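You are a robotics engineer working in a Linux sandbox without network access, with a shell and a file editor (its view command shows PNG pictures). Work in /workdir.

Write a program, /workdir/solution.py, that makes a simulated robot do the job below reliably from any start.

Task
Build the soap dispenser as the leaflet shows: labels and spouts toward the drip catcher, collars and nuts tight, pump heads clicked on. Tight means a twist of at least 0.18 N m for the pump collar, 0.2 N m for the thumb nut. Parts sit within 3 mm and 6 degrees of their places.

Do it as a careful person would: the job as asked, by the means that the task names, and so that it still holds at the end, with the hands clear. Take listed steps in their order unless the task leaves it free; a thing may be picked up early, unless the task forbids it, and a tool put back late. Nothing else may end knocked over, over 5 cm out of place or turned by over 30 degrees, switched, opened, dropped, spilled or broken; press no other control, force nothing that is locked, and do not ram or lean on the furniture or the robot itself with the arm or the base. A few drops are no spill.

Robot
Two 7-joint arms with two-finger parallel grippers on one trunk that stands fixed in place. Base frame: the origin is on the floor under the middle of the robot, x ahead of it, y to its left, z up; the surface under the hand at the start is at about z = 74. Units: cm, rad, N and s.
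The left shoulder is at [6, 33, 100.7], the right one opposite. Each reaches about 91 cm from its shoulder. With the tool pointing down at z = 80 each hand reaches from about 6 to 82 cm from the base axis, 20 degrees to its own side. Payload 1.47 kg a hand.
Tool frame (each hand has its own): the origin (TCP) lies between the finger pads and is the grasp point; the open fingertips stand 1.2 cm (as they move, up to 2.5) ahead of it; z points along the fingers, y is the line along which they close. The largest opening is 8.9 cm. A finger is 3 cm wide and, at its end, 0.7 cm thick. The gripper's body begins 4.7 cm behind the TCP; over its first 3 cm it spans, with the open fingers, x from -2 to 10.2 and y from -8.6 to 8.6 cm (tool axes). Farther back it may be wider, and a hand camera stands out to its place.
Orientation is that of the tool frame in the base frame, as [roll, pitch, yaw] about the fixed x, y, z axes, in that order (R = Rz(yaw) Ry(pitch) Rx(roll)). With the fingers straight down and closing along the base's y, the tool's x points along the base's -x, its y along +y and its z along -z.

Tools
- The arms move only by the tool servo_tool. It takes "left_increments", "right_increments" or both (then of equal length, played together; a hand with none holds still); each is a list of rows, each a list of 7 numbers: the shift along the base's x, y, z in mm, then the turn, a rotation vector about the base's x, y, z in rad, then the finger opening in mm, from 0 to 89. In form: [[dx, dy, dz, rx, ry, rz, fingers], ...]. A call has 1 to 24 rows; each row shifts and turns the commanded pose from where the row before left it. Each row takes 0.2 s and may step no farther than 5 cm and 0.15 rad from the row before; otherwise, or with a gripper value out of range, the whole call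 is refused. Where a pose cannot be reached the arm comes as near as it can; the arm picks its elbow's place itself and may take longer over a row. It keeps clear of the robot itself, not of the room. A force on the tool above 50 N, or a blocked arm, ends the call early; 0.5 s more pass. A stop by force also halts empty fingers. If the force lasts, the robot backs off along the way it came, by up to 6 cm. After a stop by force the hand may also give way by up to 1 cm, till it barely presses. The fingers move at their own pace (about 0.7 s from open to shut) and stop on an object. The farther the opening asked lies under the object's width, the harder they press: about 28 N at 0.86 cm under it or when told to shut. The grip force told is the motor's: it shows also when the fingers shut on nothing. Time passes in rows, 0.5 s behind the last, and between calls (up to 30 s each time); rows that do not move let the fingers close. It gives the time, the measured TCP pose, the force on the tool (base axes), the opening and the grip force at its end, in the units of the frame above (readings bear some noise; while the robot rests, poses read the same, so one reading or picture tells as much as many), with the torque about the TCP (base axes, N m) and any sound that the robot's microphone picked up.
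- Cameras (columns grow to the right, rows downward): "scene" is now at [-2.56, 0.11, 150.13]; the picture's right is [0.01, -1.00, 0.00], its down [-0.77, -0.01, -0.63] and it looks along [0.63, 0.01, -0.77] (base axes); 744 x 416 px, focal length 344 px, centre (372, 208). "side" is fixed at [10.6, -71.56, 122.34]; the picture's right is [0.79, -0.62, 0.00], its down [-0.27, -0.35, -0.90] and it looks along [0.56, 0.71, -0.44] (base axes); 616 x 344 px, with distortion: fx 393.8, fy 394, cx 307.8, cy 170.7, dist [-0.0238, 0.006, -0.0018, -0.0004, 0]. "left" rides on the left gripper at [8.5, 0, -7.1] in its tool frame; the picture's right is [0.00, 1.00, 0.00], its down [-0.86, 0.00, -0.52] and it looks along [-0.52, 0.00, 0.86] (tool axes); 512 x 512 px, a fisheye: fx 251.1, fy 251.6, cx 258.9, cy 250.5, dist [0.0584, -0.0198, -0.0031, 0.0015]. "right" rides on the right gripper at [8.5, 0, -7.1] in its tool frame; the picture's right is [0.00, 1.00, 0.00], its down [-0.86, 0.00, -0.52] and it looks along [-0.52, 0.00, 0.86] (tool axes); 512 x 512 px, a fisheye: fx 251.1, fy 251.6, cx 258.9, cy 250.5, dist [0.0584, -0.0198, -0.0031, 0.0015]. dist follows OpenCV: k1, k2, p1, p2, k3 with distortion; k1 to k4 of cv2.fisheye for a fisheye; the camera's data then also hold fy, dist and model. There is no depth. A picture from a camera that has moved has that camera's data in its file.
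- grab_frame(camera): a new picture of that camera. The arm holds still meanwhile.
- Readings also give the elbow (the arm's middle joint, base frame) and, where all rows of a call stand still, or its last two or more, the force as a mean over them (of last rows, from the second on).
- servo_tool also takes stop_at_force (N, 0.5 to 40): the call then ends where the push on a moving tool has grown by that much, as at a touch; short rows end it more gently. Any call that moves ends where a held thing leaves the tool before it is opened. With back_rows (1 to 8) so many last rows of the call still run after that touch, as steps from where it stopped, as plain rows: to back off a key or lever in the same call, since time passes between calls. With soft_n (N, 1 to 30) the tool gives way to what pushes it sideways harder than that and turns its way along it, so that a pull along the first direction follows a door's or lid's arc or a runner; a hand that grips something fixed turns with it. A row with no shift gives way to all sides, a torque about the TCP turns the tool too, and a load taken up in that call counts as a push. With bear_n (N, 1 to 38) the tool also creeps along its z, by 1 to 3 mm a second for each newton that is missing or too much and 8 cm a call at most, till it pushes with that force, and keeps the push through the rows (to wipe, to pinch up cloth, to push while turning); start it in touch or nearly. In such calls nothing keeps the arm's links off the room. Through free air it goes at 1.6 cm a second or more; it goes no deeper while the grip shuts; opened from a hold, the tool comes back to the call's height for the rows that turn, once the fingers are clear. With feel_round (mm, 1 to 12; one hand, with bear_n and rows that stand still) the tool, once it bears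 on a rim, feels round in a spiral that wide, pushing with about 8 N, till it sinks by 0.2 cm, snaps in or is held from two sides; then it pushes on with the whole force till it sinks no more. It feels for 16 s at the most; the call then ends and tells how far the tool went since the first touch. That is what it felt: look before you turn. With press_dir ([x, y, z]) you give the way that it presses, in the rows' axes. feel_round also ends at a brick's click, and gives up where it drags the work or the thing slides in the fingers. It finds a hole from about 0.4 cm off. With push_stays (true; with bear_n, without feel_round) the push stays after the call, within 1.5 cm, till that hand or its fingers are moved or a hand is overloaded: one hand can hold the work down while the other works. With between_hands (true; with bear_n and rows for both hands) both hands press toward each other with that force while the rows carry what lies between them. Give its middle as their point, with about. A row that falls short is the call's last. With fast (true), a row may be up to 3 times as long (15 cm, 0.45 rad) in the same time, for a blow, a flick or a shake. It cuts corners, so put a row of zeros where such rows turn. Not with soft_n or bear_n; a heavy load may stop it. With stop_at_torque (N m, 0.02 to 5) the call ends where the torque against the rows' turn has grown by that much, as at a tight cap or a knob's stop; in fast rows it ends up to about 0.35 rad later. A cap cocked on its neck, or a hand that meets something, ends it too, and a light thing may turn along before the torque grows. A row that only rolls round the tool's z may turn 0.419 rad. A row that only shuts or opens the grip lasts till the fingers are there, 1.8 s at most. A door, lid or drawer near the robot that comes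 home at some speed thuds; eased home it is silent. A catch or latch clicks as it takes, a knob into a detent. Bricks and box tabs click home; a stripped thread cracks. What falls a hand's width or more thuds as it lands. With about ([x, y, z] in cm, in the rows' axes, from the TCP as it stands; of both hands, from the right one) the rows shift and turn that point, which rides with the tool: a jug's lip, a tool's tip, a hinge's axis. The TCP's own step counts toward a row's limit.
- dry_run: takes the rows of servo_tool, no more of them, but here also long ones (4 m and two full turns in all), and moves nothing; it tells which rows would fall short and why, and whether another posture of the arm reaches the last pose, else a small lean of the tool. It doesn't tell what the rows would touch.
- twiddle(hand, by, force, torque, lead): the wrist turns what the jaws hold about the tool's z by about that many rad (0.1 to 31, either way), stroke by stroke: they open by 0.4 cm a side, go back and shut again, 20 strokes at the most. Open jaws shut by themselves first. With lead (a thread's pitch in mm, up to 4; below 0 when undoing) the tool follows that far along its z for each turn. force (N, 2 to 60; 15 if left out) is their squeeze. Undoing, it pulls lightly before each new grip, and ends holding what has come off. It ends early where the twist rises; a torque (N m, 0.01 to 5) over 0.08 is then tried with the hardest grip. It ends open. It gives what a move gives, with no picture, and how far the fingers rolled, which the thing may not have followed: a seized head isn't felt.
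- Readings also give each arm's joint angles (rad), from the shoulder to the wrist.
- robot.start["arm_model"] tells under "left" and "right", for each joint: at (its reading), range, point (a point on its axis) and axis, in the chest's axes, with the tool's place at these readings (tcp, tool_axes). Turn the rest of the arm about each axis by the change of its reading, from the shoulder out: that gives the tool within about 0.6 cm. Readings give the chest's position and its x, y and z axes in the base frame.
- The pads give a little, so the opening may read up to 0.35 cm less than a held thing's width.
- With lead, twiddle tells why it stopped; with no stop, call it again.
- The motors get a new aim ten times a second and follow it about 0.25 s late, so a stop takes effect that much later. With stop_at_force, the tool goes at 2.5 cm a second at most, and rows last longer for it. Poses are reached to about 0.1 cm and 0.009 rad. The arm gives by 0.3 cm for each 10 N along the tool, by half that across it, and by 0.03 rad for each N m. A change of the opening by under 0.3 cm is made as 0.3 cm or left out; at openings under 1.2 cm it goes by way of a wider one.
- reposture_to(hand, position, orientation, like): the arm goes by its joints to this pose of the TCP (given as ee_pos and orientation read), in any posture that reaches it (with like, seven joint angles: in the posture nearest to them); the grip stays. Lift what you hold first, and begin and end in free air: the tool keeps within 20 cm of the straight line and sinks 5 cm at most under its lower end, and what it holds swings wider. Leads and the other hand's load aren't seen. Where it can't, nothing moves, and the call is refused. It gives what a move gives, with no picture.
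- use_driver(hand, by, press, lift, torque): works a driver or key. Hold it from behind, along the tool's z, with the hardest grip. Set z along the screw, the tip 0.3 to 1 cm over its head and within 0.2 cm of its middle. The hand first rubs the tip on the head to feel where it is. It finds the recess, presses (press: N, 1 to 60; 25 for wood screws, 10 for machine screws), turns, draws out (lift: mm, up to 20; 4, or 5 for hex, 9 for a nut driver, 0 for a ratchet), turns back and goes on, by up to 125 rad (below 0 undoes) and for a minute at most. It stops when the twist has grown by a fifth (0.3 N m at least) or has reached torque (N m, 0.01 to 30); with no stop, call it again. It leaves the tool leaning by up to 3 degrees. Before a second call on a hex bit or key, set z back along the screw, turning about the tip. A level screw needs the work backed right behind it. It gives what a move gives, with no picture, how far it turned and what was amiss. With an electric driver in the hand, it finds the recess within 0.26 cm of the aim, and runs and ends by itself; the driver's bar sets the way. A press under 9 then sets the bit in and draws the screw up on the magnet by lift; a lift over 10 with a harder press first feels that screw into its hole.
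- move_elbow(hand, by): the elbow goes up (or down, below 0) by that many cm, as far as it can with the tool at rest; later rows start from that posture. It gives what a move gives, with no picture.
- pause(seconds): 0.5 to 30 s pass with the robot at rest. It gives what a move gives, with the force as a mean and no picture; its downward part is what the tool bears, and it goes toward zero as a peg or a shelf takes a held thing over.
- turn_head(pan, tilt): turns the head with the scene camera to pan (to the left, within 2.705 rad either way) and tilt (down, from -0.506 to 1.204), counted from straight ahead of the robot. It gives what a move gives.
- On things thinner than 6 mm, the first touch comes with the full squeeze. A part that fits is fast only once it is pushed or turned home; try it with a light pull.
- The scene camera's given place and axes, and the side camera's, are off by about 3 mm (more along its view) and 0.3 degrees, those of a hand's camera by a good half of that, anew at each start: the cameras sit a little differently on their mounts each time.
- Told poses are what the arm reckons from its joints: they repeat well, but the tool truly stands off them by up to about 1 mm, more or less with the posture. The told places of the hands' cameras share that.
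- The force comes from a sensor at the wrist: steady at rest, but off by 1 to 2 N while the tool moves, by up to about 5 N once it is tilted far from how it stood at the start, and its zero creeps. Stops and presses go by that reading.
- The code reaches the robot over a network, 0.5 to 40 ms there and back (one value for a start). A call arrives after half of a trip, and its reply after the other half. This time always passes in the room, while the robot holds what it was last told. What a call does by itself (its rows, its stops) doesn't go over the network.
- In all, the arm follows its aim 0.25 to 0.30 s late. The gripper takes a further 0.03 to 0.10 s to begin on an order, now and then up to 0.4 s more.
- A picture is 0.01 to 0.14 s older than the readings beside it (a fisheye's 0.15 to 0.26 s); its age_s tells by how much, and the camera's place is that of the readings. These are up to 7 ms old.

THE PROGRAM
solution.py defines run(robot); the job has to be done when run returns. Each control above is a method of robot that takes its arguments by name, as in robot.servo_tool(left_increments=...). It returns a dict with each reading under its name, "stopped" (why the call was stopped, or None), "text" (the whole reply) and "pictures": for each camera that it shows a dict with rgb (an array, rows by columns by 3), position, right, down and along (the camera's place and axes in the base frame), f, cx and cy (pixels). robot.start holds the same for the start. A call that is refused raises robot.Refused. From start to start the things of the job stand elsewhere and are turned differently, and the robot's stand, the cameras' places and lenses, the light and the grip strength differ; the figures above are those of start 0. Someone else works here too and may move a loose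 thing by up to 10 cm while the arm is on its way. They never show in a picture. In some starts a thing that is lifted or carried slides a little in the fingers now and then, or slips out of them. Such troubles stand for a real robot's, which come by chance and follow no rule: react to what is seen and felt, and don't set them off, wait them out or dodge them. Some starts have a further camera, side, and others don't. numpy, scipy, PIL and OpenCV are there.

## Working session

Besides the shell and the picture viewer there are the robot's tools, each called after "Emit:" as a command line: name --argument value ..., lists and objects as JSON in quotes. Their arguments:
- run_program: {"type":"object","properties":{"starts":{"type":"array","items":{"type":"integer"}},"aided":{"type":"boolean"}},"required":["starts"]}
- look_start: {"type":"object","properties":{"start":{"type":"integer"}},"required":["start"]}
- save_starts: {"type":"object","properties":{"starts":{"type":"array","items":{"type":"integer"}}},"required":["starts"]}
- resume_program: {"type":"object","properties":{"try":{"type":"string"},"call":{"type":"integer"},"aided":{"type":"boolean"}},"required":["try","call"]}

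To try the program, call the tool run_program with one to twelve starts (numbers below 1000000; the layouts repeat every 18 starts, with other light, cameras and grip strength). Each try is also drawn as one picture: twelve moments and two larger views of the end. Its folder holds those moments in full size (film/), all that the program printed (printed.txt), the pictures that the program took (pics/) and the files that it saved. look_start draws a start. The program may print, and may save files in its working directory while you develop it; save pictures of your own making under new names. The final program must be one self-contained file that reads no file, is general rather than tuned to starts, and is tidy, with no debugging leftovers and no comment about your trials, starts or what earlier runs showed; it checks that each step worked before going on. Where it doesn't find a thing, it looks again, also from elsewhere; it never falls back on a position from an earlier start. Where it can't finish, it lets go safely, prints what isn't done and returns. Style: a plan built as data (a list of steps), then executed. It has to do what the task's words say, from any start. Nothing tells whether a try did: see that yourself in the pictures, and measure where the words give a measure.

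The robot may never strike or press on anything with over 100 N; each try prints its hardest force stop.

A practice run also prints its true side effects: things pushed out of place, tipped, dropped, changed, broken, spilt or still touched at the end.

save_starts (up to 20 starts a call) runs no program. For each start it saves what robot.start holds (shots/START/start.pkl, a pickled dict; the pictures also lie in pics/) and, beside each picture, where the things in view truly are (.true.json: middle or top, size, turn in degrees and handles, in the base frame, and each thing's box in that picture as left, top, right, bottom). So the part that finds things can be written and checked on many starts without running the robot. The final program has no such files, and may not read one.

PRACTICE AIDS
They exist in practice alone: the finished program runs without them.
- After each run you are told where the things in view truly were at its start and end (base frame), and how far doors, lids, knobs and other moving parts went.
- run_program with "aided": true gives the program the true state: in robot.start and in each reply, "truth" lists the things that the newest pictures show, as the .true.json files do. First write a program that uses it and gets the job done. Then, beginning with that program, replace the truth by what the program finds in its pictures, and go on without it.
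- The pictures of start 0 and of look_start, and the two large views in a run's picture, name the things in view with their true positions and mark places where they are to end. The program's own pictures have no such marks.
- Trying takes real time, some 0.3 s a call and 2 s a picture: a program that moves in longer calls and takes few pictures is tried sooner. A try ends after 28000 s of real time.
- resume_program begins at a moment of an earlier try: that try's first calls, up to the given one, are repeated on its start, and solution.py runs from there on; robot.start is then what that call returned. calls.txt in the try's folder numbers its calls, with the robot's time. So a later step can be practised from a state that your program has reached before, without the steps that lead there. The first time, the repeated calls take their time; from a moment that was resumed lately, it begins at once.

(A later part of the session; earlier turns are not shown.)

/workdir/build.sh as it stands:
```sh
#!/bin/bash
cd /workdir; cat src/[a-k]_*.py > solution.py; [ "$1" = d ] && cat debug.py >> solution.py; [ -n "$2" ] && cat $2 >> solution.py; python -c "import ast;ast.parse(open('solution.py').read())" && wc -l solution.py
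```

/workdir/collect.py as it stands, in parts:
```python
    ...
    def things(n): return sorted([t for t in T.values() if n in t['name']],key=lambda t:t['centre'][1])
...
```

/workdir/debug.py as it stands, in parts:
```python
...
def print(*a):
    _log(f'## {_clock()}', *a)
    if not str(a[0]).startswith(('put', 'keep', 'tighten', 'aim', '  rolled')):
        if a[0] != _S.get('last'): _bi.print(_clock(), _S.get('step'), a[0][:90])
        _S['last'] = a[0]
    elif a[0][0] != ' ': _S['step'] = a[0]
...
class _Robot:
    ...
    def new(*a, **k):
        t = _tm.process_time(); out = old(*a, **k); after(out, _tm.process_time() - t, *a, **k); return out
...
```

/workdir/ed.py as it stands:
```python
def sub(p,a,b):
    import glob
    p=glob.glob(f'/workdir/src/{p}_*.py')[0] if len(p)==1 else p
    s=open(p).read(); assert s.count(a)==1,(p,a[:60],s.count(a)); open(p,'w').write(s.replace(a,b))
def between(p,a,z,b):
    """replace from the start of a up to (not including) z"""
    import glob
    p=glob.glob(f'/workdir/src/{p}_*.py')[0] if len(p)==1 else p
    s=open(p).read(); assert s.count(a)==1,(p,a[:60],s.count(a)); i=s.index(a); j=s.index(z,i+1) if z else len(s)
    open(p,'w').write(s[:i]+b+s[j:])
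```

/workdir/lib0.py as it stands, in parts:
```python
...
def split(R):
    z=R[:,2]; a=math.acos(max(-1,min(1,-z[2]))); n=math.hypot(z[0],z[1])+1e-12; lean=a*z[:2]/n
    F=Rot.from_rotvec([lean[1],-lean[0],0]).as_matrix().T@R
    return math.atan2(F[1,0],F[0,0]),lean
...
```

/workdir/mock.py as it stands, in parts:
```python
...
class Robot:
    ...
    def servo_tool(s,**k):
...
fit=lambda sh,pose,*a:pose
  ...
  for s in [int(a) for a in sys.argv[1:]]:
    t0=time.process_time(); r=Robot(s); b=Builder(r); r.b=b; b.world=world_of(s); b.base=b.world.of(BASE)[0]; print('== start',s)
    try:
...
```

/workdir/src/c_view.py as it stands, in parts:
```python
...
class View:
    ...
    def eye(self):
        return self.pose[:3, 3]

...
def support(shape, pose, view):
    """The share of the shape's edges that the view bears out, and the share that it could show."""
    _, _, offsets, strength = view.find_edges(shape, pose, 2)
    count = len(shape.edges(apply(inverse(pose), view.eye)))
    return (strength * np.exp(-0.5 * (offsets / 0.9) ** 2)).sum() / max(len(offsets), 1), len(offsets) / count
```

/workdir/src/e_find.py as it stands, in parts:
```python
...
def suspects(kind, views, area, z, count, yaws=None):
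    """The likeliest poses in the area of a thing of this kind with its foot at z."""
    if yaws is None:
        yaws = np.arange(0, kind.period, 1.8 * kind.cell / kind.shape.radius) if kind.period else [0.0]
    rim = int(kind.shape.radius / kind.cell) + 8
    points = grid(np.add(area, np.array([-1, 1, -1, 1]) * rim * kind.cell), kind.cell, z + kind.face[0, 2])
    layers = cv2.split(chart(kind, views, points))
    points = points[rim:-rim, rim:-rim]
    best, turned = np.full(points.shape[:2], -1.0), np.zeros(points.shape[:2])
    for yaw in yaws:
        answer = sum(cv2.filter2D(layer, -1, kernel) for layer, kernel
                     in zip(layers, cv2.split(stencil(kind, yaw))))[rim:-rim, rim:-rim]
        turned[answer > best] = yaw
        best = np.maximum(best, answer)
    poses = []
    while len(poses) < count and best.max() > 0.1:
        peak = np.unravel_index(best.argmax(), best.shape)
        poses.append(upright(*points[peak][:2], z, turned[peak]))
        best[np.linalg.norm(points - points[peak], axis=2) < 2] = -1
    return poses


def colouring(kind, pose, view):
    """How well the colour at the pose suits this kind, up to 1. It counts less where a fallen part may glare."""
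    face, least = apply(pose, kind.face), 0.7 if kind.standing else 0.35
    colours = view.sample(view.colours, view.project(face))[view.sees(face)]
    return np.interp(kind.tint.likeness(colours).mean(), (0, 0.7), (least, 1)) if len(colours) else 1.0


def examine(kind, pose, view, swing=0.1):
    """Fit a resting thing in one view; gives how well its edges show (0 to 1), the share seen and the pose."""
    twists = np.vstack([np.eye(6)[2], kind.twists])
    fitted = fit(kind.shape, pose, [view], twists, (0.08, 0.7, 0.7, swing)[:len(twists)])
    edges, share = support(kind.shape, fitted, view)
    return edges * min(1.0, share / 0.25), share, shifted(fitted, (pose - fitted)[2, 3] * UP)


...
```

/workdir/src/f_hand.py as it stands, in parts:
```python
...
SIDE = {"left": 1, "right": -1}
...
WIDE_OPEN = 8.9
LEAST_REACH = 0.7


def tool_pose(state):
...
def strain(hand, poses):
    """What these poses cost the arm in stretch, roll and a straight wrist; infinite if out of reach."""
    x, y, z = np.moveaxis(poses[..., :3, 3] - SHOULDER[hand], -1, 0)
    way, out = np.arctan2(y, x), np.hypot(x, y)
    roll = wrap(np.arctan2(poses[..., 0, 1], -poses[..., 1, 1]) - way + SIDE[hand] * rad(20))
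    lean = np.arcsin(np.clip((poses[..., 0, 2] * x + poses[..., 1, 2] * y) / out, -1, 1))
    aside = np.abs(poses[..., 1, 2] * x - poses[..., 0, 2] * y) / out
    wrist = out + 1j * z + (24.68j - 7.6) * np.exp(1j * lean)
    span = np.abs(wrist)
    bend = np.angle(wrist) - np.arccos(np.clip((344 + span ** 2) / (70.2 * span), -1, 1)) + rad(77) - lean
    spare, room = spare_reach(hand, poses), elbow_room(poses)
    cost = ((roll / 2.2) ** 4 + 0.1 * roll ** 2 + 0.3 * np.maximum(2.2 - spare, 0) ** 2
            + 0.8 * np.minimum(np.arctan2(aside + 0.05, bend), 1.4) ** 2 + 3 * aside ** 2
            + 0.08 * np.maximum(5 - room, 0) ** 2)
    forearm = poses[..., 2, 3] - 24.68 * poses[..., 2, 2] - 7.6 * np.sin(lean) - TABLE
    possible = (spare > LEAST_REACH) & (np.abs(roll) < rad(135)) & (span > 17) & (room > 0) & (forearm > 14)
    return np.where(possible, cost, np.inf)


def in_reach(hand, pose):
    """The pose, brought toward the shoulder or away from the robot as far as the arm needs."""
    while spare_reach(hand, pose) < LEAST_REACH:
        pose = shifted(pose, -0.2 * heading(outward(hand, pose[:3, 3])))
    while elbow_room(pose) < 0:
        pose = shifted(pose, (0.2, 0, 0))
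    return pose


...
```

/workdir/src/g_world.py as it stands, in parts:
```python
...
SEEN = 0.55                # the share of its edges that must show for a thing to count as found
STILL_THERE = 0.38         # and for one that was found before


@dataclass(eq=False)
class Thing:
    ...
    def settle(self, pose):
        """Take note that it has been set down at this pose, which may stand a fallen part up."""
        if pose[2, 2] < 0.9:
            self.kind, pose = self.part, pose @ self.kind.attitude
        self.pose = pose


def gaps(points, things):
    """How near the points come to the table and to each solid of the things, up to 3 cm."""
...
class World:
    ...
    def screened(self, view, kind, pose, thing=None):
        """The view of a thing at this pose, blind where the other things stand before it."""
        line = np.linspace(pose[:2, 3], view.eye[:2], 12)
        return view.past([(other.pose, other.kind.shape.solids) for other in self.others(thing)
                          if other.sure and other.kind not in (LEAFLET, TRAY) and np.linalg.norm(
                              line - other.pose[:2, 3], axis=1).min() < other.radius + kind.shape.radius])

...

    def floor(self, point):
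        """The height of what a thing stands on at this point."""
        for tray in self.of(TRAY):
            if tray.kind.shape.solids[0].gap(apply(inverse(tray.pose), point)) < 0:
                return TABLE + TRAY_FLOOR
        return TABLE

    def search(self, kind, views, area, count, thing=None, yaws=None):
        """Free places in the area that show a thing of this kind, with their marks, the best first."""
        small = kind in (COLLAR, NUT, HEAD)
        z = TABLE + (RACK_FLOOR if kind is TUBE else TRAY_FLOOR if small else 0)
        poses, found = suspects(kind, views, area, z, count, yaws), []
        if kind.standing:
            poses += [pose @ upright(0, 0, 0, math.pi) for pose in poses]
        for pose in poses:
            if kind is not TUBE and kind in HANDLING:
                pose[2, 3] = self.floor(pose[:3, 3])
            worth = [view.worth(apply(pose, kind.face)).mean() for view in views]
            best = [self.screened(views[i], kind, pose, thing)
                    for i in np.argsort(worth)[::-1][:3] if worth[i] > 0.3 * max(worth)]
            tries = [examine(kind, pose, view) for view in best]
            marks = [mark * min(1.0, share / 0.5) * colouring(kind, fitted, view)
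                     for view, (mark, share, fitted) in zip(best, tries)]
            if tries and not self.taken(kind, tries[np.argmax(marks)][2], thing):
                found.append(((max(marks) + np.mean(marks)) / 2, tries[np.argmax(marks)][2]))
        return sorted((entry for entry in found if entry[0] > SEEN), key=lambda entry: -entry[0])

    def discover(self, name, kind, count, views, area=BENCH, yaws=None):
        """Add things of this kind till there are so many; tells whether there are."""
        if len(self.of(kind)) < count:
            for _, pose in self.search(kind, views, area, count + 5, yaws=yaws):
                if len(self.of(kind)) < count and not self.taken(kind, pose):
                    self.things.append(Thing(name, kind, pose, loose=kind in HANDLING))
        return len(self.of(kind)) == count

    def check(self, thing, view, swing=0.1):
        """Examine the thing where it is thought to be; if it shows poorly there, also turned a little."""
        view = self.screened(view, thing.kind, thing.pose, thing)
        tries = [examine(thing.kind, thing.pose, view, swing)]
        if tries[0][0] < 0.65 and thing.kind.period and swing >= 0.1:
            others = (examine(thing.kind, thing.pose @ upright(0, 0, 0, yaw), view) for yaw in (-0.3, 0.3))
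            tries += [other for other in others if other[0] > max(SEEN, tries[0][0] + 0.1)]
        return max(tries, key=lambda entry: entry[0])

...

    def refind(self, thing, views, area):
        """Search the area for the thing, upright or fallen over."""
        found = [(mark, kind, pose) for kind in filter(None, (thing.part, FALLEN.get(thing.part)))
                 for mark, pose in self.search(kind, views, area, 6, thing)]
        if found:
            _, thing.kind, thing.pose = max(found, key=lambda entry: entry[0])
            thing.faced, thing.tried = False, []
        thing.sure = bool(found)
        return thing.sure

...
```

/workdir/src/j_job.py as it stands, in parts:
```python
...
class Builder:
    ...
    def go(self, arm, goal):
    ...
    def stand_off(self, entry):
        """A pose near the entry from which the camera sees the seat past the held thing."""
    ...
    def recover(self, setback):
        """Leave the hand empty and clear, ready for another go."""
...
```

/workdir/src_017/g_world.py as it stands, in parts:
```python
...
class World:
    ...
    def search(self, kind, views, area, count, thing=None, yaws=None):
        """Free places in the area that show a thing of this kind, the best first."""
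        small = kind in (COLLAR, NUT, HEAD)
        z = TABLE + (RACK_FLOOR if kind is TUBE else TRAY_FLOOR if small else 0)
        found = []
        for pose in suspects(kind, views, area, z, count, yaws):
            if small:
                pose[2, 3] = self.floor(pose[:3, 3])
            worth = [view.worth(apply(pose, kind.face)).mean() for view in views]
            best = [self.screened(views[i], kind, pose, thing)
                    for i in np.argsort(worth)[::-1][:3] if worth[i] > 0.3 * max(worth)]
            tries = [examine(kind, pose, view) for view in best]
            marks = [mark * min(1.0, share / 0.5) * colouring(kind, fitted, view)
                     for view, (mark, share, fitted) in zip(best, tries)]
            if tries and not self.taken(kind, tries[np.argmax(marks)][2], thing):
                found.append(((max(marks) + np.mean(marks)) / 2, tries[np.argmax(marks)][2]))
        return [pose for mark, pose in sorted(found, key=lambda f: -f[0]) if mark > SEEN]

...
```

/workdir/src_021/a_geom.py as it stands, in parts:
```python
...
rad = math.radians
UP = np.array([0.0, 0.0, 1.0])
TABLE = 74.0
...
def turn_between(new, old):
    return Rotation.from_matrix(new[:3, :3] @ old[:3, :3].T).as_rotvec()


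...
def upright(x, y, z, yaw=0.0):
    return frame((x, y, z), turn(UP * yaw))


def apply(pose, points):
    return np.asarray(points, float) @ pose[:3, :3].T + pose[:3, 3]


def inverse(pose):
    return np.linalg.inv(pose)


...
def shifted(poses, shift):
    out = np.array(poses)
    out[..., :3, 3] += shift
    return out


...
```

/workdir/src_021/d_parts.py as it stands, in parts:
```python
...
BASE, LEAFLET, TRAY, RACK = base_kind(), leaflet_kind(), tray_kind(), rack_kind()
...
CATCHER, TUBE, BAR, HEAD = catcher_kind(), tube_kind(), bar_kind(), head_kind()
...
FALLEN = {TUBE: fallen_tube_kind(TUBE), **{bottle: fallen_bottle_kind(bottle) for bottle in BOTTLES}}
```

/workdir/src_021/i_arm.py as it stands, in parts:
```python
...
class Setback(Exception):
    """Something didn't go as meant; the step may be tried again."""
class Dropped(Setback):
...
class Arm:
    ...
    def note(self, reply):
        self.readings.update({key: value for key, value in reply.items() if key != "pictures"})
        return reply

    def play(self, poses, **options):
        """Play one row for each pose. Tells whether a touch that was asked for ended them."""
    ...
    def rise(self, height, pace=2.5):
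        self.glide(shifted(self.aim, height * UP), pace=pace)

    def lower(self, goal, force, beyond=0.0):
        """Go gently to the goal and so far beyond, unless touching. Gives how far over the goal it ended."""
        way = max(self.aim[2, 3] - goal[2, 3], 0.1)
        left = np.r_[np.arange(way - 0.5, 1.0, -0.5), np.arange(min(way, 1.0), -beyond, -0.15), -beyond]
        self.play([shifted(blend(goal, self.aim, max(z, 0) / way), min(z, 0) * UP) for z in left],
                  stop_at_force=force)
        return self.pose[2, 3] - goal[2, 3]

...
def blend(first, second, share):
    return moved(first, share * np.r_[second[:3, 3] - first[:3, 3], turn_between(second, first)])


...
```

```bash
cd /workdir && cat > e1.py <<'EOF'
from ed import *
# keep off the parked arm
between('f','    forearm = poses[..., 2, 3]','\n\n\ndef in_reach','''    flange = poses[..., :3, 3] - 24.68 * poses[..., :3, 2]
    across = np.maximum(-SIDE[hand] * poses[..., 1, 3] + 4, -SIDE[hand] * flange[..., 1])
    possible = ((spare > LEAST_REACH) & (np.abs(roll) < rad(135)) & (span > 17) & (room > 0)
                & (flange[..., 2] - 7.6 * np.sin(lean) > TABLE + 14) & (across < MOST_ACROSS))
    return np.where(possible, cost, np.inf)''')
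sub('f','LEAST_REACH = 0.7\n','LEAST_REACH = 0.7\nMOST_ACROSS = 28.0         # how far a hand may go over to the side where the other one waits\n')
sub('f','''    """What these poses cost the arm in stretch, roll and a straight wrist; infinite if out of reach."""''','''    """What these poses cost the arm in stretch, roll and a straight wrist; infinite if out of bounds."""''')
# slower entry
sub('i','''        left = np.r_[np.arange(way - 0.5, 1.0, -0.5), np.arange(min(way, 1.0), -beyond, -0.15), -beyond]''',
'''        left = np.r_[np.arange(way - 0.5, 2.7, -0.5), np.arange(min(way, 2.7), -beyond, -0.15), -beyond]''')
# yaw scan
between('g','        if tries[0][0] < 0.65 and thing.kind.period','        return max(tries','''        if tries[0][0] < 0.7 and thing.kind.period and swing >= 0.1:
            others = (examine(thing.kind, thing.pose @ upright(0, 0, 0, yaw), view) for yaw in (-0.3, -0.15, 0.15, 0.3))
            tries += [other for other in others if other[0] > max(SEEN, tries[0][0] + 0.05)]
''')
sub('g','if pose[2, 2] < 0.9:','if pose[2, 2] < 0.5:')
sub('e','''        best[np.linalg.norm(points - points[peak], axis=2) < 2] = -1
    return poses
''','''        best[np.linalg.norm(points - points[peak], axis=2) < 2] = -1
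    return poses + [pose @ upright(0, 0, 0, math.pi) for pose in poses if kind.standing]
''')
sub('g','''        poses, found = suspects(kind, views, area, z, count, yaws), []
        if kind.standing:
            poses += [pose @ upright(0, 0, 0, math.pi) for pose in poses]
        for pose in poses:
''','''        found = []
        for pose in suspects(kind, views, area, z, count, yaws):
''')
sub('g','''    def discover(self, name''','''    def search_heap(self, kind, views, area, thing):
        """Like search, for a thing that has come to rest on top of others, level or not."""
        found = []
        for level in LEDGES:
            for pose in suspects(kind, views, area, TABLE + level, 3):
                seeing = [self.screened(view, kind, pose, thing) for view in views]
                pose = fit(kind.shape, pose, seeing, np.eye(6), [1.5] * 3 + [0.3] * 3, (12, 9, 6, 4, 3, 2, 2))
                edges, shares = np.transpose([support(kind.shape, pose, view) for view in seeing])
                colour = max(colouring(kind, pose, view) for view in seeing)
                if abs(self.clearance(kind, pose, thing)) < 0.9 and np.sort(shares)[-2] > 0.3:
                    found.append((colour * np.average(edges, weights=shares), pose))
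        return [entry for entry in found if entry[0] > SEEN - 0.1]

    def discover(self, name''')
sub('g','''    def floor(self, point):''','''    def clearance(self, kind, pose, thing):
        """How near a thing at this pose is to the others; below 0 if it cuts into one."""
        others = [other for other in self.others(thing) if other.sure and (kind, other.kind) != (TUBE, RACK)]
        return gaps(apply(pose, kind.shape.skin), others)[1:].min(initial=3)

    def floor(self, point):''')
between('g','    def refind(self, thing, views, area):','        if found:','''    def refind(self, thing, views, area):
        """Search the area for the thing: upright or fallen over, on the table or on top of others."""
        kinds = list(filter(None, (thing.part, FALLEN.get(thing.part))))
        found = [(mark, kind, pose) for kind in kinds for mark, pose in self.search(kind, views, area, 6, thing)
                 if self.clearance(kind, pose, thing) > -0.5]
        if not found and 1 < len(views) < 4:
            found = [(mark, kind, pose) for kind in kinds for mark, pose in self.search_heap(kind, views, area, thing)]
''')
sub('g','''STILL_THERE = 0.38         # and for one that was found before
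''','''STILL_THERE = 0.38         # and for one that was found before
LEDGES = (0.5, 2.0, 3.5, 10.4, 11.5)       # heights over the table at which a dropped part may come to rest
''')
EOF
python e1.py && ./build.sh && cat > drop2.py <<'EOF'
def _nt(b, place): return True
Builder.tighten = _nt
ATTEMPTS = 5
_DONE = {}; _sd0 = Builder.set_down
def _sd(b, goal, height, bed=None):
    arm, thing = b.hold.arm, b.hold.thing; key = _S['step']; rng = np.random.default_rng(int(abs(arm.aim[0, 3]) * 1000))
    if bed is None or _DONE.get(key, 0) >= (2 if thing.part in BOTTLES + (CATCHER,) else 1) or not _WANT(thing.part, rng): return _sd0(b, goal, height, bed)
    _DONE[key] = _DONE.get(key, 0) + 1
    entry = shifted(goal @ inverse(b.hold.pose), height * UP); off = b.stand_off(entry); poses = []; play = arm.play
    arm.play = lambda p, **k: poses.extend(p); aim = arm.aim
    b.go(arm, off); del arm.play; arm.aim = aim
    poses = poses[:-3] + [blend(off, entry, s) for s in (0.3, 0.6)]
    k = int(rng.integers(max(1, len(poses) - 8), len(poses))); arm.play(poses[:max(0, k - 10)])
    batch = poses[max(0, k - 10):k + 3]; first = k - max(0, k - 10) - 1
    rows = [[*map(float, 10 * (new[:3, 3] - old[:3, 3])), *map(float, turn_between(new, old)), 0.0 if i < first else min(89, 10 * arm.width + 15)] for i, (old, new) in enumerate(zip([arm.aim, *batch], batch))]
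    rows += [[0] * 6 + rows[-1][6:]] * 2
    arm.note(b.robot.servo_tool(**{arm.hand + '_increments': rows})); arm.aim = arm.pose; arm.opening = rows[-1][6] / 10
    arm.rise(3); raise Dropped(f'test drop {_DONE[key]}')
Builder.set_down = _sd
_WANT = lambda part, rng: True
_ps0 = Builder.persist
def _ps(b, action):
    step = action.__closure__[1].cell_contents if isinstance(action.__closure__[1].cell_contents, Step) else action.__closure__[0].cell_contents
    place = step.arguments[0]
    if (place.on and place.on not in b.built) or (step.action is Builder.aim_spout and place not in b.built): return
    try: _ps0(b, action)
    except Setback as e:
        print(f'SKIP {e}')
        try: b.recover(e)
        except Setback: b.hold = None
        b.world.things = [t for t in b.world.things if t.sure or not t.loose]
Builder.persist = _ps
_lp0 = Builder.loose_parts
def _lp(b, kind):
    parts = _lp0(b, kind)
    if not parts: raise Setback('none left')
    return parts
Builder.loose_parts = _lp
_sk0 = Builder.seek
def _sk(b, thing):
    lr = b.look_round; b.look_round = lambda s: []
    try: _sk0(b, thing)
    except Setback:
        b.world.things.remove(thing); print('LOST', thing.name); raise
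    finally: del b.look_round
Builder.seek = _sk
EOF
sed -i "s/_bi.print(_clock(), _S.get('step'), a\[0\]\[:90\])/_bi.print(int(_clock()), str(_S.get('step'))[4:-9], ' '.join(map(str, a))[:60].replace('  again:', '-'))/; s/if a\[0\] != _S.get('last'): /if (a[0], _S.get('step')) != _S.get('last') or 'slipped' in a[0]: /; s/_S\['last'\] = a\[0\]/_S['last'] = (a[0], _S.get('step'))/" debug.py; grep -n "_S.get('last')" debug.py; (python mock.py 0 1 2 3 4 5 6 7 8 > m1.txt & python mock.py 9 10 11 12 13 14 15 16 17 > m2.txt; wait; cat m1.txt m2.txt | grep -v -e J7 -e rows | tr '\n' ' ' | sed 's/== start/\n/g' | cut -c1-200); ./build.sh d drop2.py
```

```text
1912 solution.py
14:        if (a[0], _S.get('step')) != _S.get('last') or 'slipped' in a[0]: _bi.print(int(_clock()), str(_S.get('step'))[4:-9], ' '.join(map(str, a))[:60].replace('  again:', '-'))

 0 
 1    lock bar r cost 8.1 (77,-3 y-14)->(45,18 y0) lean 25 roll 51->35 ASIDE 
 2 
 3 
 4    shampoo l cost 5.1 (90,16 y141)->(65,2 y-0) lean 46 roll 33->-93  
 5 
 6    shampoo l cost 6.2 (90,11 y124)->(60,38 y150) lean 46 roll -2->5 ASIDE    conditioner l cost 5.9 (72,20 y-144)->(65,-10 y0) lean 40 roll -93->77  
 7 
 8    body wash l cost 3.7 (77,4 y170)->(40,-2 y120) lean 16 roll 2->-24 ASIDE 
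 9 
 10    shampoo l cost 5.7 (84,47 y-131)->(65,12 y-0) lean 40 roll -52->110  
 11    body wash r cost 2.1 (48,8 y-116)->(45,8 y-90) lean 0 roll 10->34 ASIDE 
 12    conditioner l cost 3.1 (75,29 y-152)->(55,28 y-90) lean 8 roll -49->16 ASIDE 
 13 
 14    shampoo l cost 3.9 (85,28 y-163)->(60,28 y180) lean 24 roll 11->-5 ASIDE    conditioner l cost 3.5 (82,36 y-173)->(60,28 y150) lean 16 roll 5->-25 ASIDE 
 15 
 16    lock bar l cost 5.3 (78,22 y-5)->(60,33 y90) lean -0 roll -86->0 ASIDE 
 17 
2033 solution.py
```

Emit:
run_program --starts '[0,5,6,9]' --aided true

```text
start 0: the program ran to its end; ended at 1075 s after 468 calls; force stops 0; side effects: none; picture: runs/024_start0/film.png
truly, at the start (base frame, cm): shampoo bottle middle [80.2, 10.4, 79.5], turned 24.0 degrees; pump tube middle [76.1, -29.1, 81.3], turned 56.0 degrees; conditioner bottle middle [71.3, 22.7, 79.5], turned 49.0 degrees; pump tube middle [73.0, -33.7, 81.3], turned 56.0 degrees; body wash bottle middle [47.8, -1.3, 79.5], turned 4.0 degrees; pump tube middle [69.9, -38.2, 81.3], turned 56.0 degrees; lock bar middle [59.1, 32.4, 74.4], turned -90.0 degrees; drip catcher middle [43.5, 22.2, 74.8], turned -63.0 degrees; pump collar middle [58.3, -21.5, 75.2], turned 92.0 degrees; pump head middle [49.3, -21.9, 75.4], turned -88.0 degrees; pump collar middle [58.6, -27.9, 75.2], turned 92.0 degrees; pump head middle [49.6, -28.3, 75.4], turned -88.0 degrees; pump collar middle [58.8, -34.3, 75.2], turned 92.0 degrees; pump head middle [49.8, -34.7, 75.4], turned -88.0 degrees; thumb nut middle [58.0, -40.0, 75.1], turned 92.0 degrees; thumb nut middle [50.0, -40.4, 75.1], turned 92.0 degrees
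truly, at the end (base frame, cm): shampoo bottle middle [58.8, 14.9, 77.6], turned 139.0 degrees; pump tube middle [76.1, -29.1, 81.3], turned 56.0 degrees; conditioner bottle middle [78.8, 6.5, 77.9], turned -90.0 degrees; pump tube middle [73.0, -33.7, 81.3], turned 56.0 degrees; body wash bottle middle [66.0, -20.0, 77.2], turned 102.0 degrees; pump tube middle [69.9, -38.2, 81.3], turned 56.0 degrees; lock bar middle [70.0, 0.1, 85.0], turned -90.0 degrees; drip catcher middle [64.0, -0.1, 76.0], turned -90.0 degrees; pump collar middle [58.3, -21.5, 75.3], turned 92.0 degrees; pump head middle [49.3, -21.9, 75.4], turned -88.0 degrees; pump collar middle [58.5, -27.9, 75.3], turned 92.0 degrees; pump head middle [49.5, -28.2, 75.4], turned -87.0 degrees; pump collar middle [58.8, -34.3, 75.3], turned 92.0 degrees; pump head middle [49.8, -34.7, 75.4], turned -88.0 degrees; thumb nut middle [70.0, -12.5, 86.7], turned 60.0 degrees; thumb nut middle [65.2, -23.8, 80.1], turned -24.0 degrees
129 the drip catcher - test drop 1
166 the drip catcher - test drop 2
251 the shampoo bottle - test drop 1
297 the shampoo bottle - test drop 2
321 the shampoo bottle - it has been moved
367 the shampoo bottle SKIP it has been moved
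400 the conditioner bottle - test drop 1
454 the conditioner bottle - the conditioner doesn't go down to its seat
486 the conditioner bottle - it has been moved
524 the conditioner bottle - the fingers didn't shut on it
548 the conditioner bottle SKIP the fingers didn't shut on it
583 the body wash bottle - test drop 1
652 the body wash bottle - test drop 2
680 the body wash bottle - it has been moved
706 the body wash bottle - it doesn't sit right in the fingers
706 the body wash bottle SKIP it doesn't sit right in the fingers
742 the lock bar - test drop 1
808 the lock bar - the lock bar didn't stay where it was put
886 the right thumb nut - test drop 1
943 the left thumb nut - things have moved
966 the left thumb nut - it has been moved
998 the left thumb nut - it doesn't sit right in the fingers
1029 the left thumb nut - things have moved
1064 the left thumb nut - it has been moved
1064 the left thumb nut SKIP it has been moved
1074 the spout of the body  The dispenser is built.
cpu 144

start 5: the program ran to its end; ended at 1257 s after 542 calls; force stops 0; side effects: none; picture: runs/024_start5/film.png
truly, at the start (base frame, cm): shampoo bottle middle [77.0, 22.2, 79.5], turned -131.0 degrees; pump tube middle [76.0, -8.5, 81.3], turned 78.0 degrees; conditioner bottle middle [85.2, 34.7, 79.5], turned 160.0 degrees; pump tube middle [74.8, -13.9, 81.3], turned 78.0 degrees; body wash bottle middle [35.7, 43.8, 79.5], turned -150.0 degrees; pump tube middle [73.7, -19.3, 81.3], turned 78.0 degrees; lock bar middle [62.7, 42.1, 74.4], turned -107.0 degrees; drip catcher middle [47.2, 28.6, 74.8], turned 106.0 degrees; pump collar middle [57.4, -14.1, 75.2], turned 93.0 degrees; pump head middle [48.4, -14.5, 75.4], turned -87.0 degrees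; pump collar middle [57.7, -20.4, 75.2], turned 93.0 degrees; pump head middle [48.7, -20.9, 75.4], turned -87.0 degrees; pump collar middle [58.0, -26.8, 75.2], turned 93.0 degrees; pump head middle [49.1, -27.3, 75.4], turned -87.0 degrees; thumb nut middle [57.3, -32.6, 75.1], turned 93.0 degrees; thumb nut middle [49.4, -33.0, 75.1], turned 93.0 degrees
truly, at the end (base frame, cm): shampoo bottle middle [40.1, 13.0, 79.5], turned -120.0 degrees; pump tube middle [76.0, -8.5, 81.3], turned 78.0 degrees; conditioner bottle middle [50.7, 14.2, 77.4], turned -90.0 degrees; pump tube middle [74.8, -13.9, 81.3], turned 78.0 degrees; body wash bottle middle [34.6, -2.8, 76.7], turned -30.0 degrees; pump tube middle [73.7, -19.3, 81.3], turned 78.0 degrees; lock bar middle [64.8, 10.0, 85.0], turned -90.0 degrees; drip catcher middle [58.9, 10.1, 76.0], turned 90.0 degrees; pump collar middle [55.7, -12.7, 75.3], turned 110.0 degrees; pump head middle [48.4, -14.5, 75.4], turned -87.0 degrees; pump collar middle [57.7, -20.4, 75.3], turned 93.0 degrees; pump head middle [48.7, -20.9, 75.4], turned -87.0 degrees; pump collar middle [58.0, -26.8, 75.3], turned 93.0 degrees; pump head middle [58.0, 5.5, 76.6], turned -144.0 degrees; thumb nut middle [64.9, 22.5, 86.7], turned 72.0 degrees; thumb nut middle [63.9, -17.5, 75.2], turned -94.0 degrees
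157 the drip catcher - test drop 1
200 the drip catcher - test drop 2
290 the shampoo bottle - test drop 1
372 the shampoo bottle - the fingers met something on the way down
450 the shampoo bottle - test drop 2
450 the shampoo bottle SKIP test drop 2
475 the conditioner bottle - test drop 1
520 the conditioner bottle - test drop 2
655 the conditioner bottle - the label of the conditioner wasn't to be seen
740 the conditioner bottle SKIP the label of the conditioner wasn't to be seen
772 the body wash bottle - test drop 1
879 the body wash bottle - test drop 2
925 the body wash bottle SKIP too many attempts
956 the lock bar - test drop 1
1045 the right thumb nut - test drop 1
1110 the left thumb nut - things have moved
1135 the left thumb nut - it doesn't sit right in the fingers
1161 the left thumb nut - things have moved
1199 the left thumb nut - test drop 1
1257 the spout of the body  The dispenser is built.
cpu 142

start 6: the program ran to its end; ended at 1054 s after 391 calls; force stops 0; side effects: none; picture: runs/024_start6/film.png
truly, at the start (base frame, cm): shampoo bottle middle [90.5, 11.3, 79.5], turned 34.0 degrees; pump tube middle [75.2, -32.3, 81.3], turned 67.0 degrees; conditioner bottle middle [72.2, 19.8, 79.5], turned 126.0 degrees; pump tube middle [73.1, -37.3, 81.3], turned 67.0 degrees; body wash bottle middle [49.0, 23.9, 79.5], turned -44.0 degrees; pump tube middle [71.0, -42.4, 81.3], turned 67.0 degrees; lock bar middle [49.1, -5.1, 74.4], turned -87.0 degrees; drip catcher middle [36.4, 0.4, 74.8], turned -68.0 degrees; pump collar middle [50.3, -33.6, 75.2], turned 119.0 degrees; pump head middle [42.4, -38.0, 75.4], turned -61.0 degrees; pump collar middle [53.4, -39.2, 75.2], turned 119.0 degrees; pump head middle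 [45.6, -43.6, 75.4], turned -61.0 degrees; pump collar middle [56.5, -44.8, 75.2], turned 119.0 degrees; pump head middle [48.7, -49.2, 75.4], turned -61.0 degrees; thumb nut middle [58.4, -50.3, 75.1], turned 119.0 degrees; thumb nut middle [51.5, -54.2, 75.1], turned 119.0 degrees
truly, at the end (base frame, cm): shampoo bottle middle [45.1, -14.1, 77.3], turned -177.0 degrees; pump tube middle [75.2, -32.3, 81.3], turned 67.0 degrees; conditioner bottle middle [45.8, -21.7, 76.7], turned -121.0 degrees; pump tube middle [73.1, -37.3, 81.3], turned 67.0 degrees; body wash bottle middle [65.0, -17.8, 81.6], turned -91.0 degrees; pump tube middle [71.0, -42.4, 81.3], turned 67.0 degrees; lock bar middle [49.0, -5.0, 74.4], turned -87.0 degrees; drip catcher middle [53.5, -5.0, 74.8], turned -87.0 degrees; pump collar middle [50.3, -33.6, 75.3], turned 119.0 degrees; pump head middle [42.4, -38.0, 75.4], turned -61.0 degrees; pump collar middle [53.4, -39.2, 75.3], turned 119.0 degrees; pump head middle [45.6, -43.6, 75.4], turned -61.0 degrees; pump collar middle [56.5, -44.8, 75.3], turned 119.0 degrees; pump head middle [48.7, -49.2, 75.4], turned -61.0 degrees; thumb nut middle [53.4, -2.4, 75.1], turned 24.0 degrees; thumb nut middle [65.0, -22.4, 85.2], turned -172.0 degrees
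129 the drip catcher - test drop 1
136 the drip catcher - no hand gets at the drip catcher
136 the drip catcher SKIP no hand gets at the drip catcher
200 the shampoo bottle - the label of the shampoo wasn't to be seen
237 the shampoo bottle - test drop 1
265 the shampoo bottle - it has been moved
386 the shampoo bottle - test drop 2
386 the shampoo bottle SKIP test drop 2
419 the conditioner bottle - test drop 1
534 the conditioner bottle - test drop 2
608 the conditioner bottle - the conditioner doesn't go down to its seat
635 the conditioner bottle SKIP the conditioner doesn't go down to its seat
689 the body wash bottle - test drop 1
718 the body wash bottle LOST body wash
718 the body wash bottle - the body wash isn't to be seen
718 the body wash bottle - none left
718 the body wash bottle SKIP none left
758 the lock bar - things have moved
797 the lock bar - the fingers met something on the way down
898 the lock bar SKIP the fingers met something on the way down
933 the right thumb nut - test drop 1
1003 the left thumb nut - test drop 1
1019 the left thumb nut - no hand gets at the thumb nut
1019 the left thumb nut SKIP no hand gets at the thumb nut
1053 the spout of the body  The dispenser is built.
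cpu 235

start 9: the program ran to its end; ended at 958 s after 407 calls; force stops 0; side effects: none; picture: runs/024_start9/film.png
truly, at the start (base frame, cm): shampoo bottle middle [74.2, 23.0, 79.5], turned -11.0 degrees; pump tube middle [74.3, -19.5, 81.3], turned 83.0 degrees; conditioner bottle middle [79.4, 37.1, 79.5], turned 43.0 degrees; pump tube middle [73.6, -25.0, 81.3], turned 83.0 degrees; body wash bottle middle [52.5, 40.6, 79.5], turned 2.0 degrees; pump tube middle [72.9, -30.5, 81.3], turned 83.0 degrees; lock bar middle [61.7, 35.8, 74.4], turned -92.0 degrees; drip catcher middle [43.9, 11.4, 74.8], turned -166.0 degrees; pump collar middle [62.6, -24.8, 75.2], turned 86.0 degrees; pump head middle [53.6, -24.1, 75.4], turned -94.0 degrees; pump collar middle [62.1, -31.2, 75.2], turned 86.0 degrees; pump head middle [53.1, -30.5, 75.4], turned -94.0 degrees; pump collar middle [61.6, -37.6, 75.2], turned 86.0 degrees; pump head middle [52.6, -36.9, 75.4], turned -94.0 degrees; thumb nut middle [60.2, -43.2, 75.1], turned 86.0 degrees; thumb nut middle [52.2, -42.6, 75.1], turned 86.0 degrees
truly, at the end (base frame, cm): shampoo bottle middle [43.8, 20.6, 79.5], turned -44.0 degrees; pump tube middle [74.3, -19.5, 81.3], turned 83.0 degrees; conditioner bottle middle [71.5, -0.1, 79.9], turned -85.0 degrees; pump tube middle [73.6, -25.0, 81.3], turned 83.0 degrees; body wash bottle middle [80.6, -7.3, 76.7], turned -67.0 degrees; pump tube middle [72.9, -30.5, 81.3], turned 83.0 degrees; lock bar middle [69.9, -0.1, 85.0], turned -90.0 degrees; drip catcher middle [63.8, -0.1, 76.0], turned -91.0 degrees; pump collar middle [50.1, -12.0, 74.9], turned 56.0 degrees; pump head middle [38.3, -23.0, 75.0], turned -60.0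 degrees; pump collar middle [62.1, -31.2, 75.3], turned 86.0 degrees; pump head middle [53.1, -30.5, 75.4], turned -94.0 degrees; pump collar middle [61.6, -37.6, 75.3], turned 86.0 degrees; pump head middle [52.6, -36.9, 75.4], turned -94.0 degrees; thumb nut middle [70.0, -12.5, 86.7], turned 45.0 degrees; thumb nut middle [66.3, -17.1, 74.7], turned 25.0 degrees
136 the drip catcher - test drop 1
165 the drip catcher - test drop 2
245 the shampoo bottle - test drop 1
317 the shampoo bottle - test drop 2
372 the shampoo bottle - the shampoo doesn't go down to its seat
404 the shampoo bottle - it has been moved
404 the shampoo bottle SKIP it has been moved
435 the conditioner bottle - test drop 1
503 the conditioner bottle - the conditioner has been moved
588 the conditioner bottle - test drop 2
588 the conditioner bottle SKIP test drop 2
610 the body wash bottle - test drop 1
689 the body wash bottle - test drop 2
695 the body wash bottle - no hand gets at the body wash
695 the body wash bottle SKIP no hand gets at the body wash
733 the lock bar - test drop 1
815 the right thumb nut - test drop 1
934 the left thumb nut - no hand gets at the thumb nut
934 the left thumb nut SKIP no hand gets at the thumb nut
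958 the spout of the body  The dispenser is built.
cpu 142
```

```bash
cd /workdir && cat > ev.py <<'EOF'
import re,sys,glob
run=int(sys.argv[1])
for s in sys.argv[2].split(','):
    L=open(f'runs/{run:03d}_start{s}/log.txt').read().split('\n'); t=0; v=''; on=False; lo,hi=(float(x) for x in (sys.argv[3:5] or (0,1e9)))
    print('== start',s)
    for i,l in enumerate(L):
        m=re.match(r'\[\d+\] ([\d.]+) ',l)
        if m: t=float(m.group(1))
        m=re.search(r'look (v\d+)',l)
        if m: v=m.group(1)
        if not lo<=t<=hi: continue
        nxt=' '.join(x for x in L[i+1:i+2])
        if ('again' in l or 'SKIP' in l or (l.startswith('   refind') and ' True' in l) or (l.startswith('   pin') and 'again' in nxt) or (l.startswith('   held') and 'SLID' in l)):
            l=re.sub(r'\.\d\d?(?= |\))','',l) if 'TRUE' not in l else l
            print(v,re.sub(r'\s+',' ',l.replace('conditioner','cond').replace('drip catcher','catcher').replace('body wash','wash').replace(' True',''))[:135])
EOF
python ev.py 24 0,9 0 720
```

```text
== start 0
v016 ## 129 again: test drop 1
v018  refind catcher 5s (63.66,3.89,75.59 y0.1 t2.6) TRUE [63.7, 3.8] z[75.2, 77.5] y0.0 t2
v021 ## 166 again: test drop 2
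v023  refind catcher 5s (63.28,4.08,75.82 y2.1 t5.9) TRUE [63.2, 4.0] z[75.8, 77.4] y2.0 t0
v031 ## 251 again: test drop 1
v033  refind shampoo 10s (71.50,7.17,77.21 y17.0 t0.2) TRUE [71.6, 7.1] z[77.2, 88.2] y17.0 t0
v037 ## 297 again: test drop 2
v039  refind shampoo FALLEN 2s (60.30,18.07,74.00 y117.2 t0.0) TRUE [60.1, 18.7] z[74.8, 80.7] y-153.0 t92
v041  pin shampoo False m0.38 s0.73 (60.37,18.73,74.00 y118.8 t0.0) TRUE [60.1, 18.7] z[74.8, 80.7] y-153.0 t92
v041 ## 321 again: it has been moved
v042  refind shampoo FALLEN 1s (60.49,18.18,74.00 y118.4 t0.0) TRUE [60.1, 18.7] z[74.8, 80.7] y-153.0 t92
v044  pin shampoo False m0.35 s0.69 (60.08,18.60,74.00 y118.5 t0.0) TRUE [60.1, 18.7] z[74.8, 80.7] y-153.0 t92
v044 ## 344 again: it has been moved
v045  refind shampoo FALLEN 1s (60.50,18.24,74.00 y118.3 t0.0) TRUE [60.1, 18.7] z[74.8, 80.7] y-153.0 t92
v047  pin shampoo False m0.33 s0.71 (60.13,18.65,74.00 y118.5 t0.0) TRUE [60.1, 18.7] z[74.8, 80.7] y-153.0 t92
v047 ## 367 again: it has been moved
v047 ## 367 SKIP it has been moved
v050 ## 400 again: test drop 1
v052  refind cond FALLEN 2s (60.27,18.30,74.00 y118.5 t0.0) TRUE [77.8, 6.5] z[73.2, 82.9] y-3.0 t116
v059 ## 454 again: the cond doesn't go down to its seat
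v063  pin cond False m0.36 s0.73 (60.52,18.83,74.00 y119.3 t0.0) TRUE [77.8, 6.5] z[73.2, 82.9] y-3.0 t116
v063 ## 486 again: it has been moved
v065  refind cond FALLEN 10s (75.50,6.69,75.90 y-2.1 t30.3) TRUE [77.8, 6.5] z[73.2, 82.9] y-3.0 t116
v067 ## 524 again: the fingers didn't shut on it
v070 ## 548 again: the fingers didn't shut on it
v070 ## 548 SKIP the fingers didn't shut on it
v073 ## 583 again: test drop 1
v074  refind wash FALLEN 1s (48.09,-7.73,74.00 y-158.9 t0.0) TRUE [47.4, -8.1] z[74.0, 79.4] y21.0 t90
v084 ## 652 again: test drop 2
v085  refind wash FALLEN 1s (65.70,-19.10,74.00 y-78.0 t0.0) TRUE [66.0, -20.1] z[73.7, 80.6] y-168.0 t98
v087  pin wash False m0.38 s0.77 (65.89,-18.96,74.00 y-79.2 t0.0) TRUE [66.0, -20.1] z[73.7, 80.6] y-168.0 t98
v087 ## 680 again: it has been moved
v088  refind wash FALLEN 1s (65.87,-19.19,74.00 y-78.8 t0.0) TRUE [66.0, -20.1] z[73.7, 80.6] y-168.0 t98
v091  pin wash False m0.32 s0.65 (65.87,-18.97,74.00 y-79.1 t0.0) TRUE [66.0, -20.0] z[73.7, 80.6] y-170.0 t98
v091 ## 706 again: it doesn't sit right in the fingers
v091 ## 706 SKIP it doesn't sit right in the fingers
== start 9
v016 ## 136 again: test drop 1
v017  refind catcher 1s (56.89,1.40,74.00 y172.2 t0.0) TRUE [57.1, 1.3] z[74.0, 75.6] y-8.0 t0
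v020 ## 165 again: test drop 2
v022  refind catcher 5s (63.52,-4.16,75.78 y0.0 t1.1) TRUE [63.7, -4.2] z[75.4, 77.5] y0.0 t1
v030 ## 245 again: test drop 1
v031  refind shampoo FALLEN 1s (52.40,8.27,74.00 y159.3 t0.0) TRUE [51.8, 8.5] z[74.0, 79.4] y-21.0 t90
v041 ## 317 again: test drop 2
v043  refind shampoo FALLEN 2s (63.65,19.16,74.00 y97.4 t0.0) TRUE [63.5, 19.8] z[74.8, 80.6] y-180.0 t92
v050 ## 372 again: the shampoo doesn't go down to its seat
v054  pin shampoo False m0.38 s0.81 (63.42,19.47,74.00 y96.4 t0.0) TRUE [63.4, 19.7] z[74.8, 80.6] y-180.0 t92
v054 ## 404 again: it has been moved
v054 ## 404 SKIP it has been moved
v057 ## 435 again: test drop 1
v059  refind cond FALLEN 10s (63.44,18.69,75.38 y95.5 t2.1) TRUE [46.6, 9.1] z[74.0, 79.4] y112.0 t90
v066 ## 503 again: the cond has been moved
v067  refind cond FALLEN 1s (48.26,4.83,74.00 y-120.1 t0.0) TRUE [47.9, 4.1] z[74.0, 79.4] y150.0 t90
v077 ## 588 again: test drop 2
v077 ## 588 SKIP test drop 2
v080 ## 610 again: test drop 1
v081  refind wash FALLEN 1s (50.61,1.94,74.00 y177.1 t0.0) TRUE [49.9, 1.9] z[74.0, 79.4] y-3.0 t90
v091 ## 689 again: test drop 2
v092  refind wash FALLEN 1s (80.43,-6.27,74.00 y-90.9 t0.0) TRUE [80.6, -7.3] z[74.0, 79.4] y23.0 t90
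v092 ## 695 again: no hand gets at the wash
v092 ## 695 again: no hand gets at the wash
v092 ## 695 SKIP no hand gets at the wash
```

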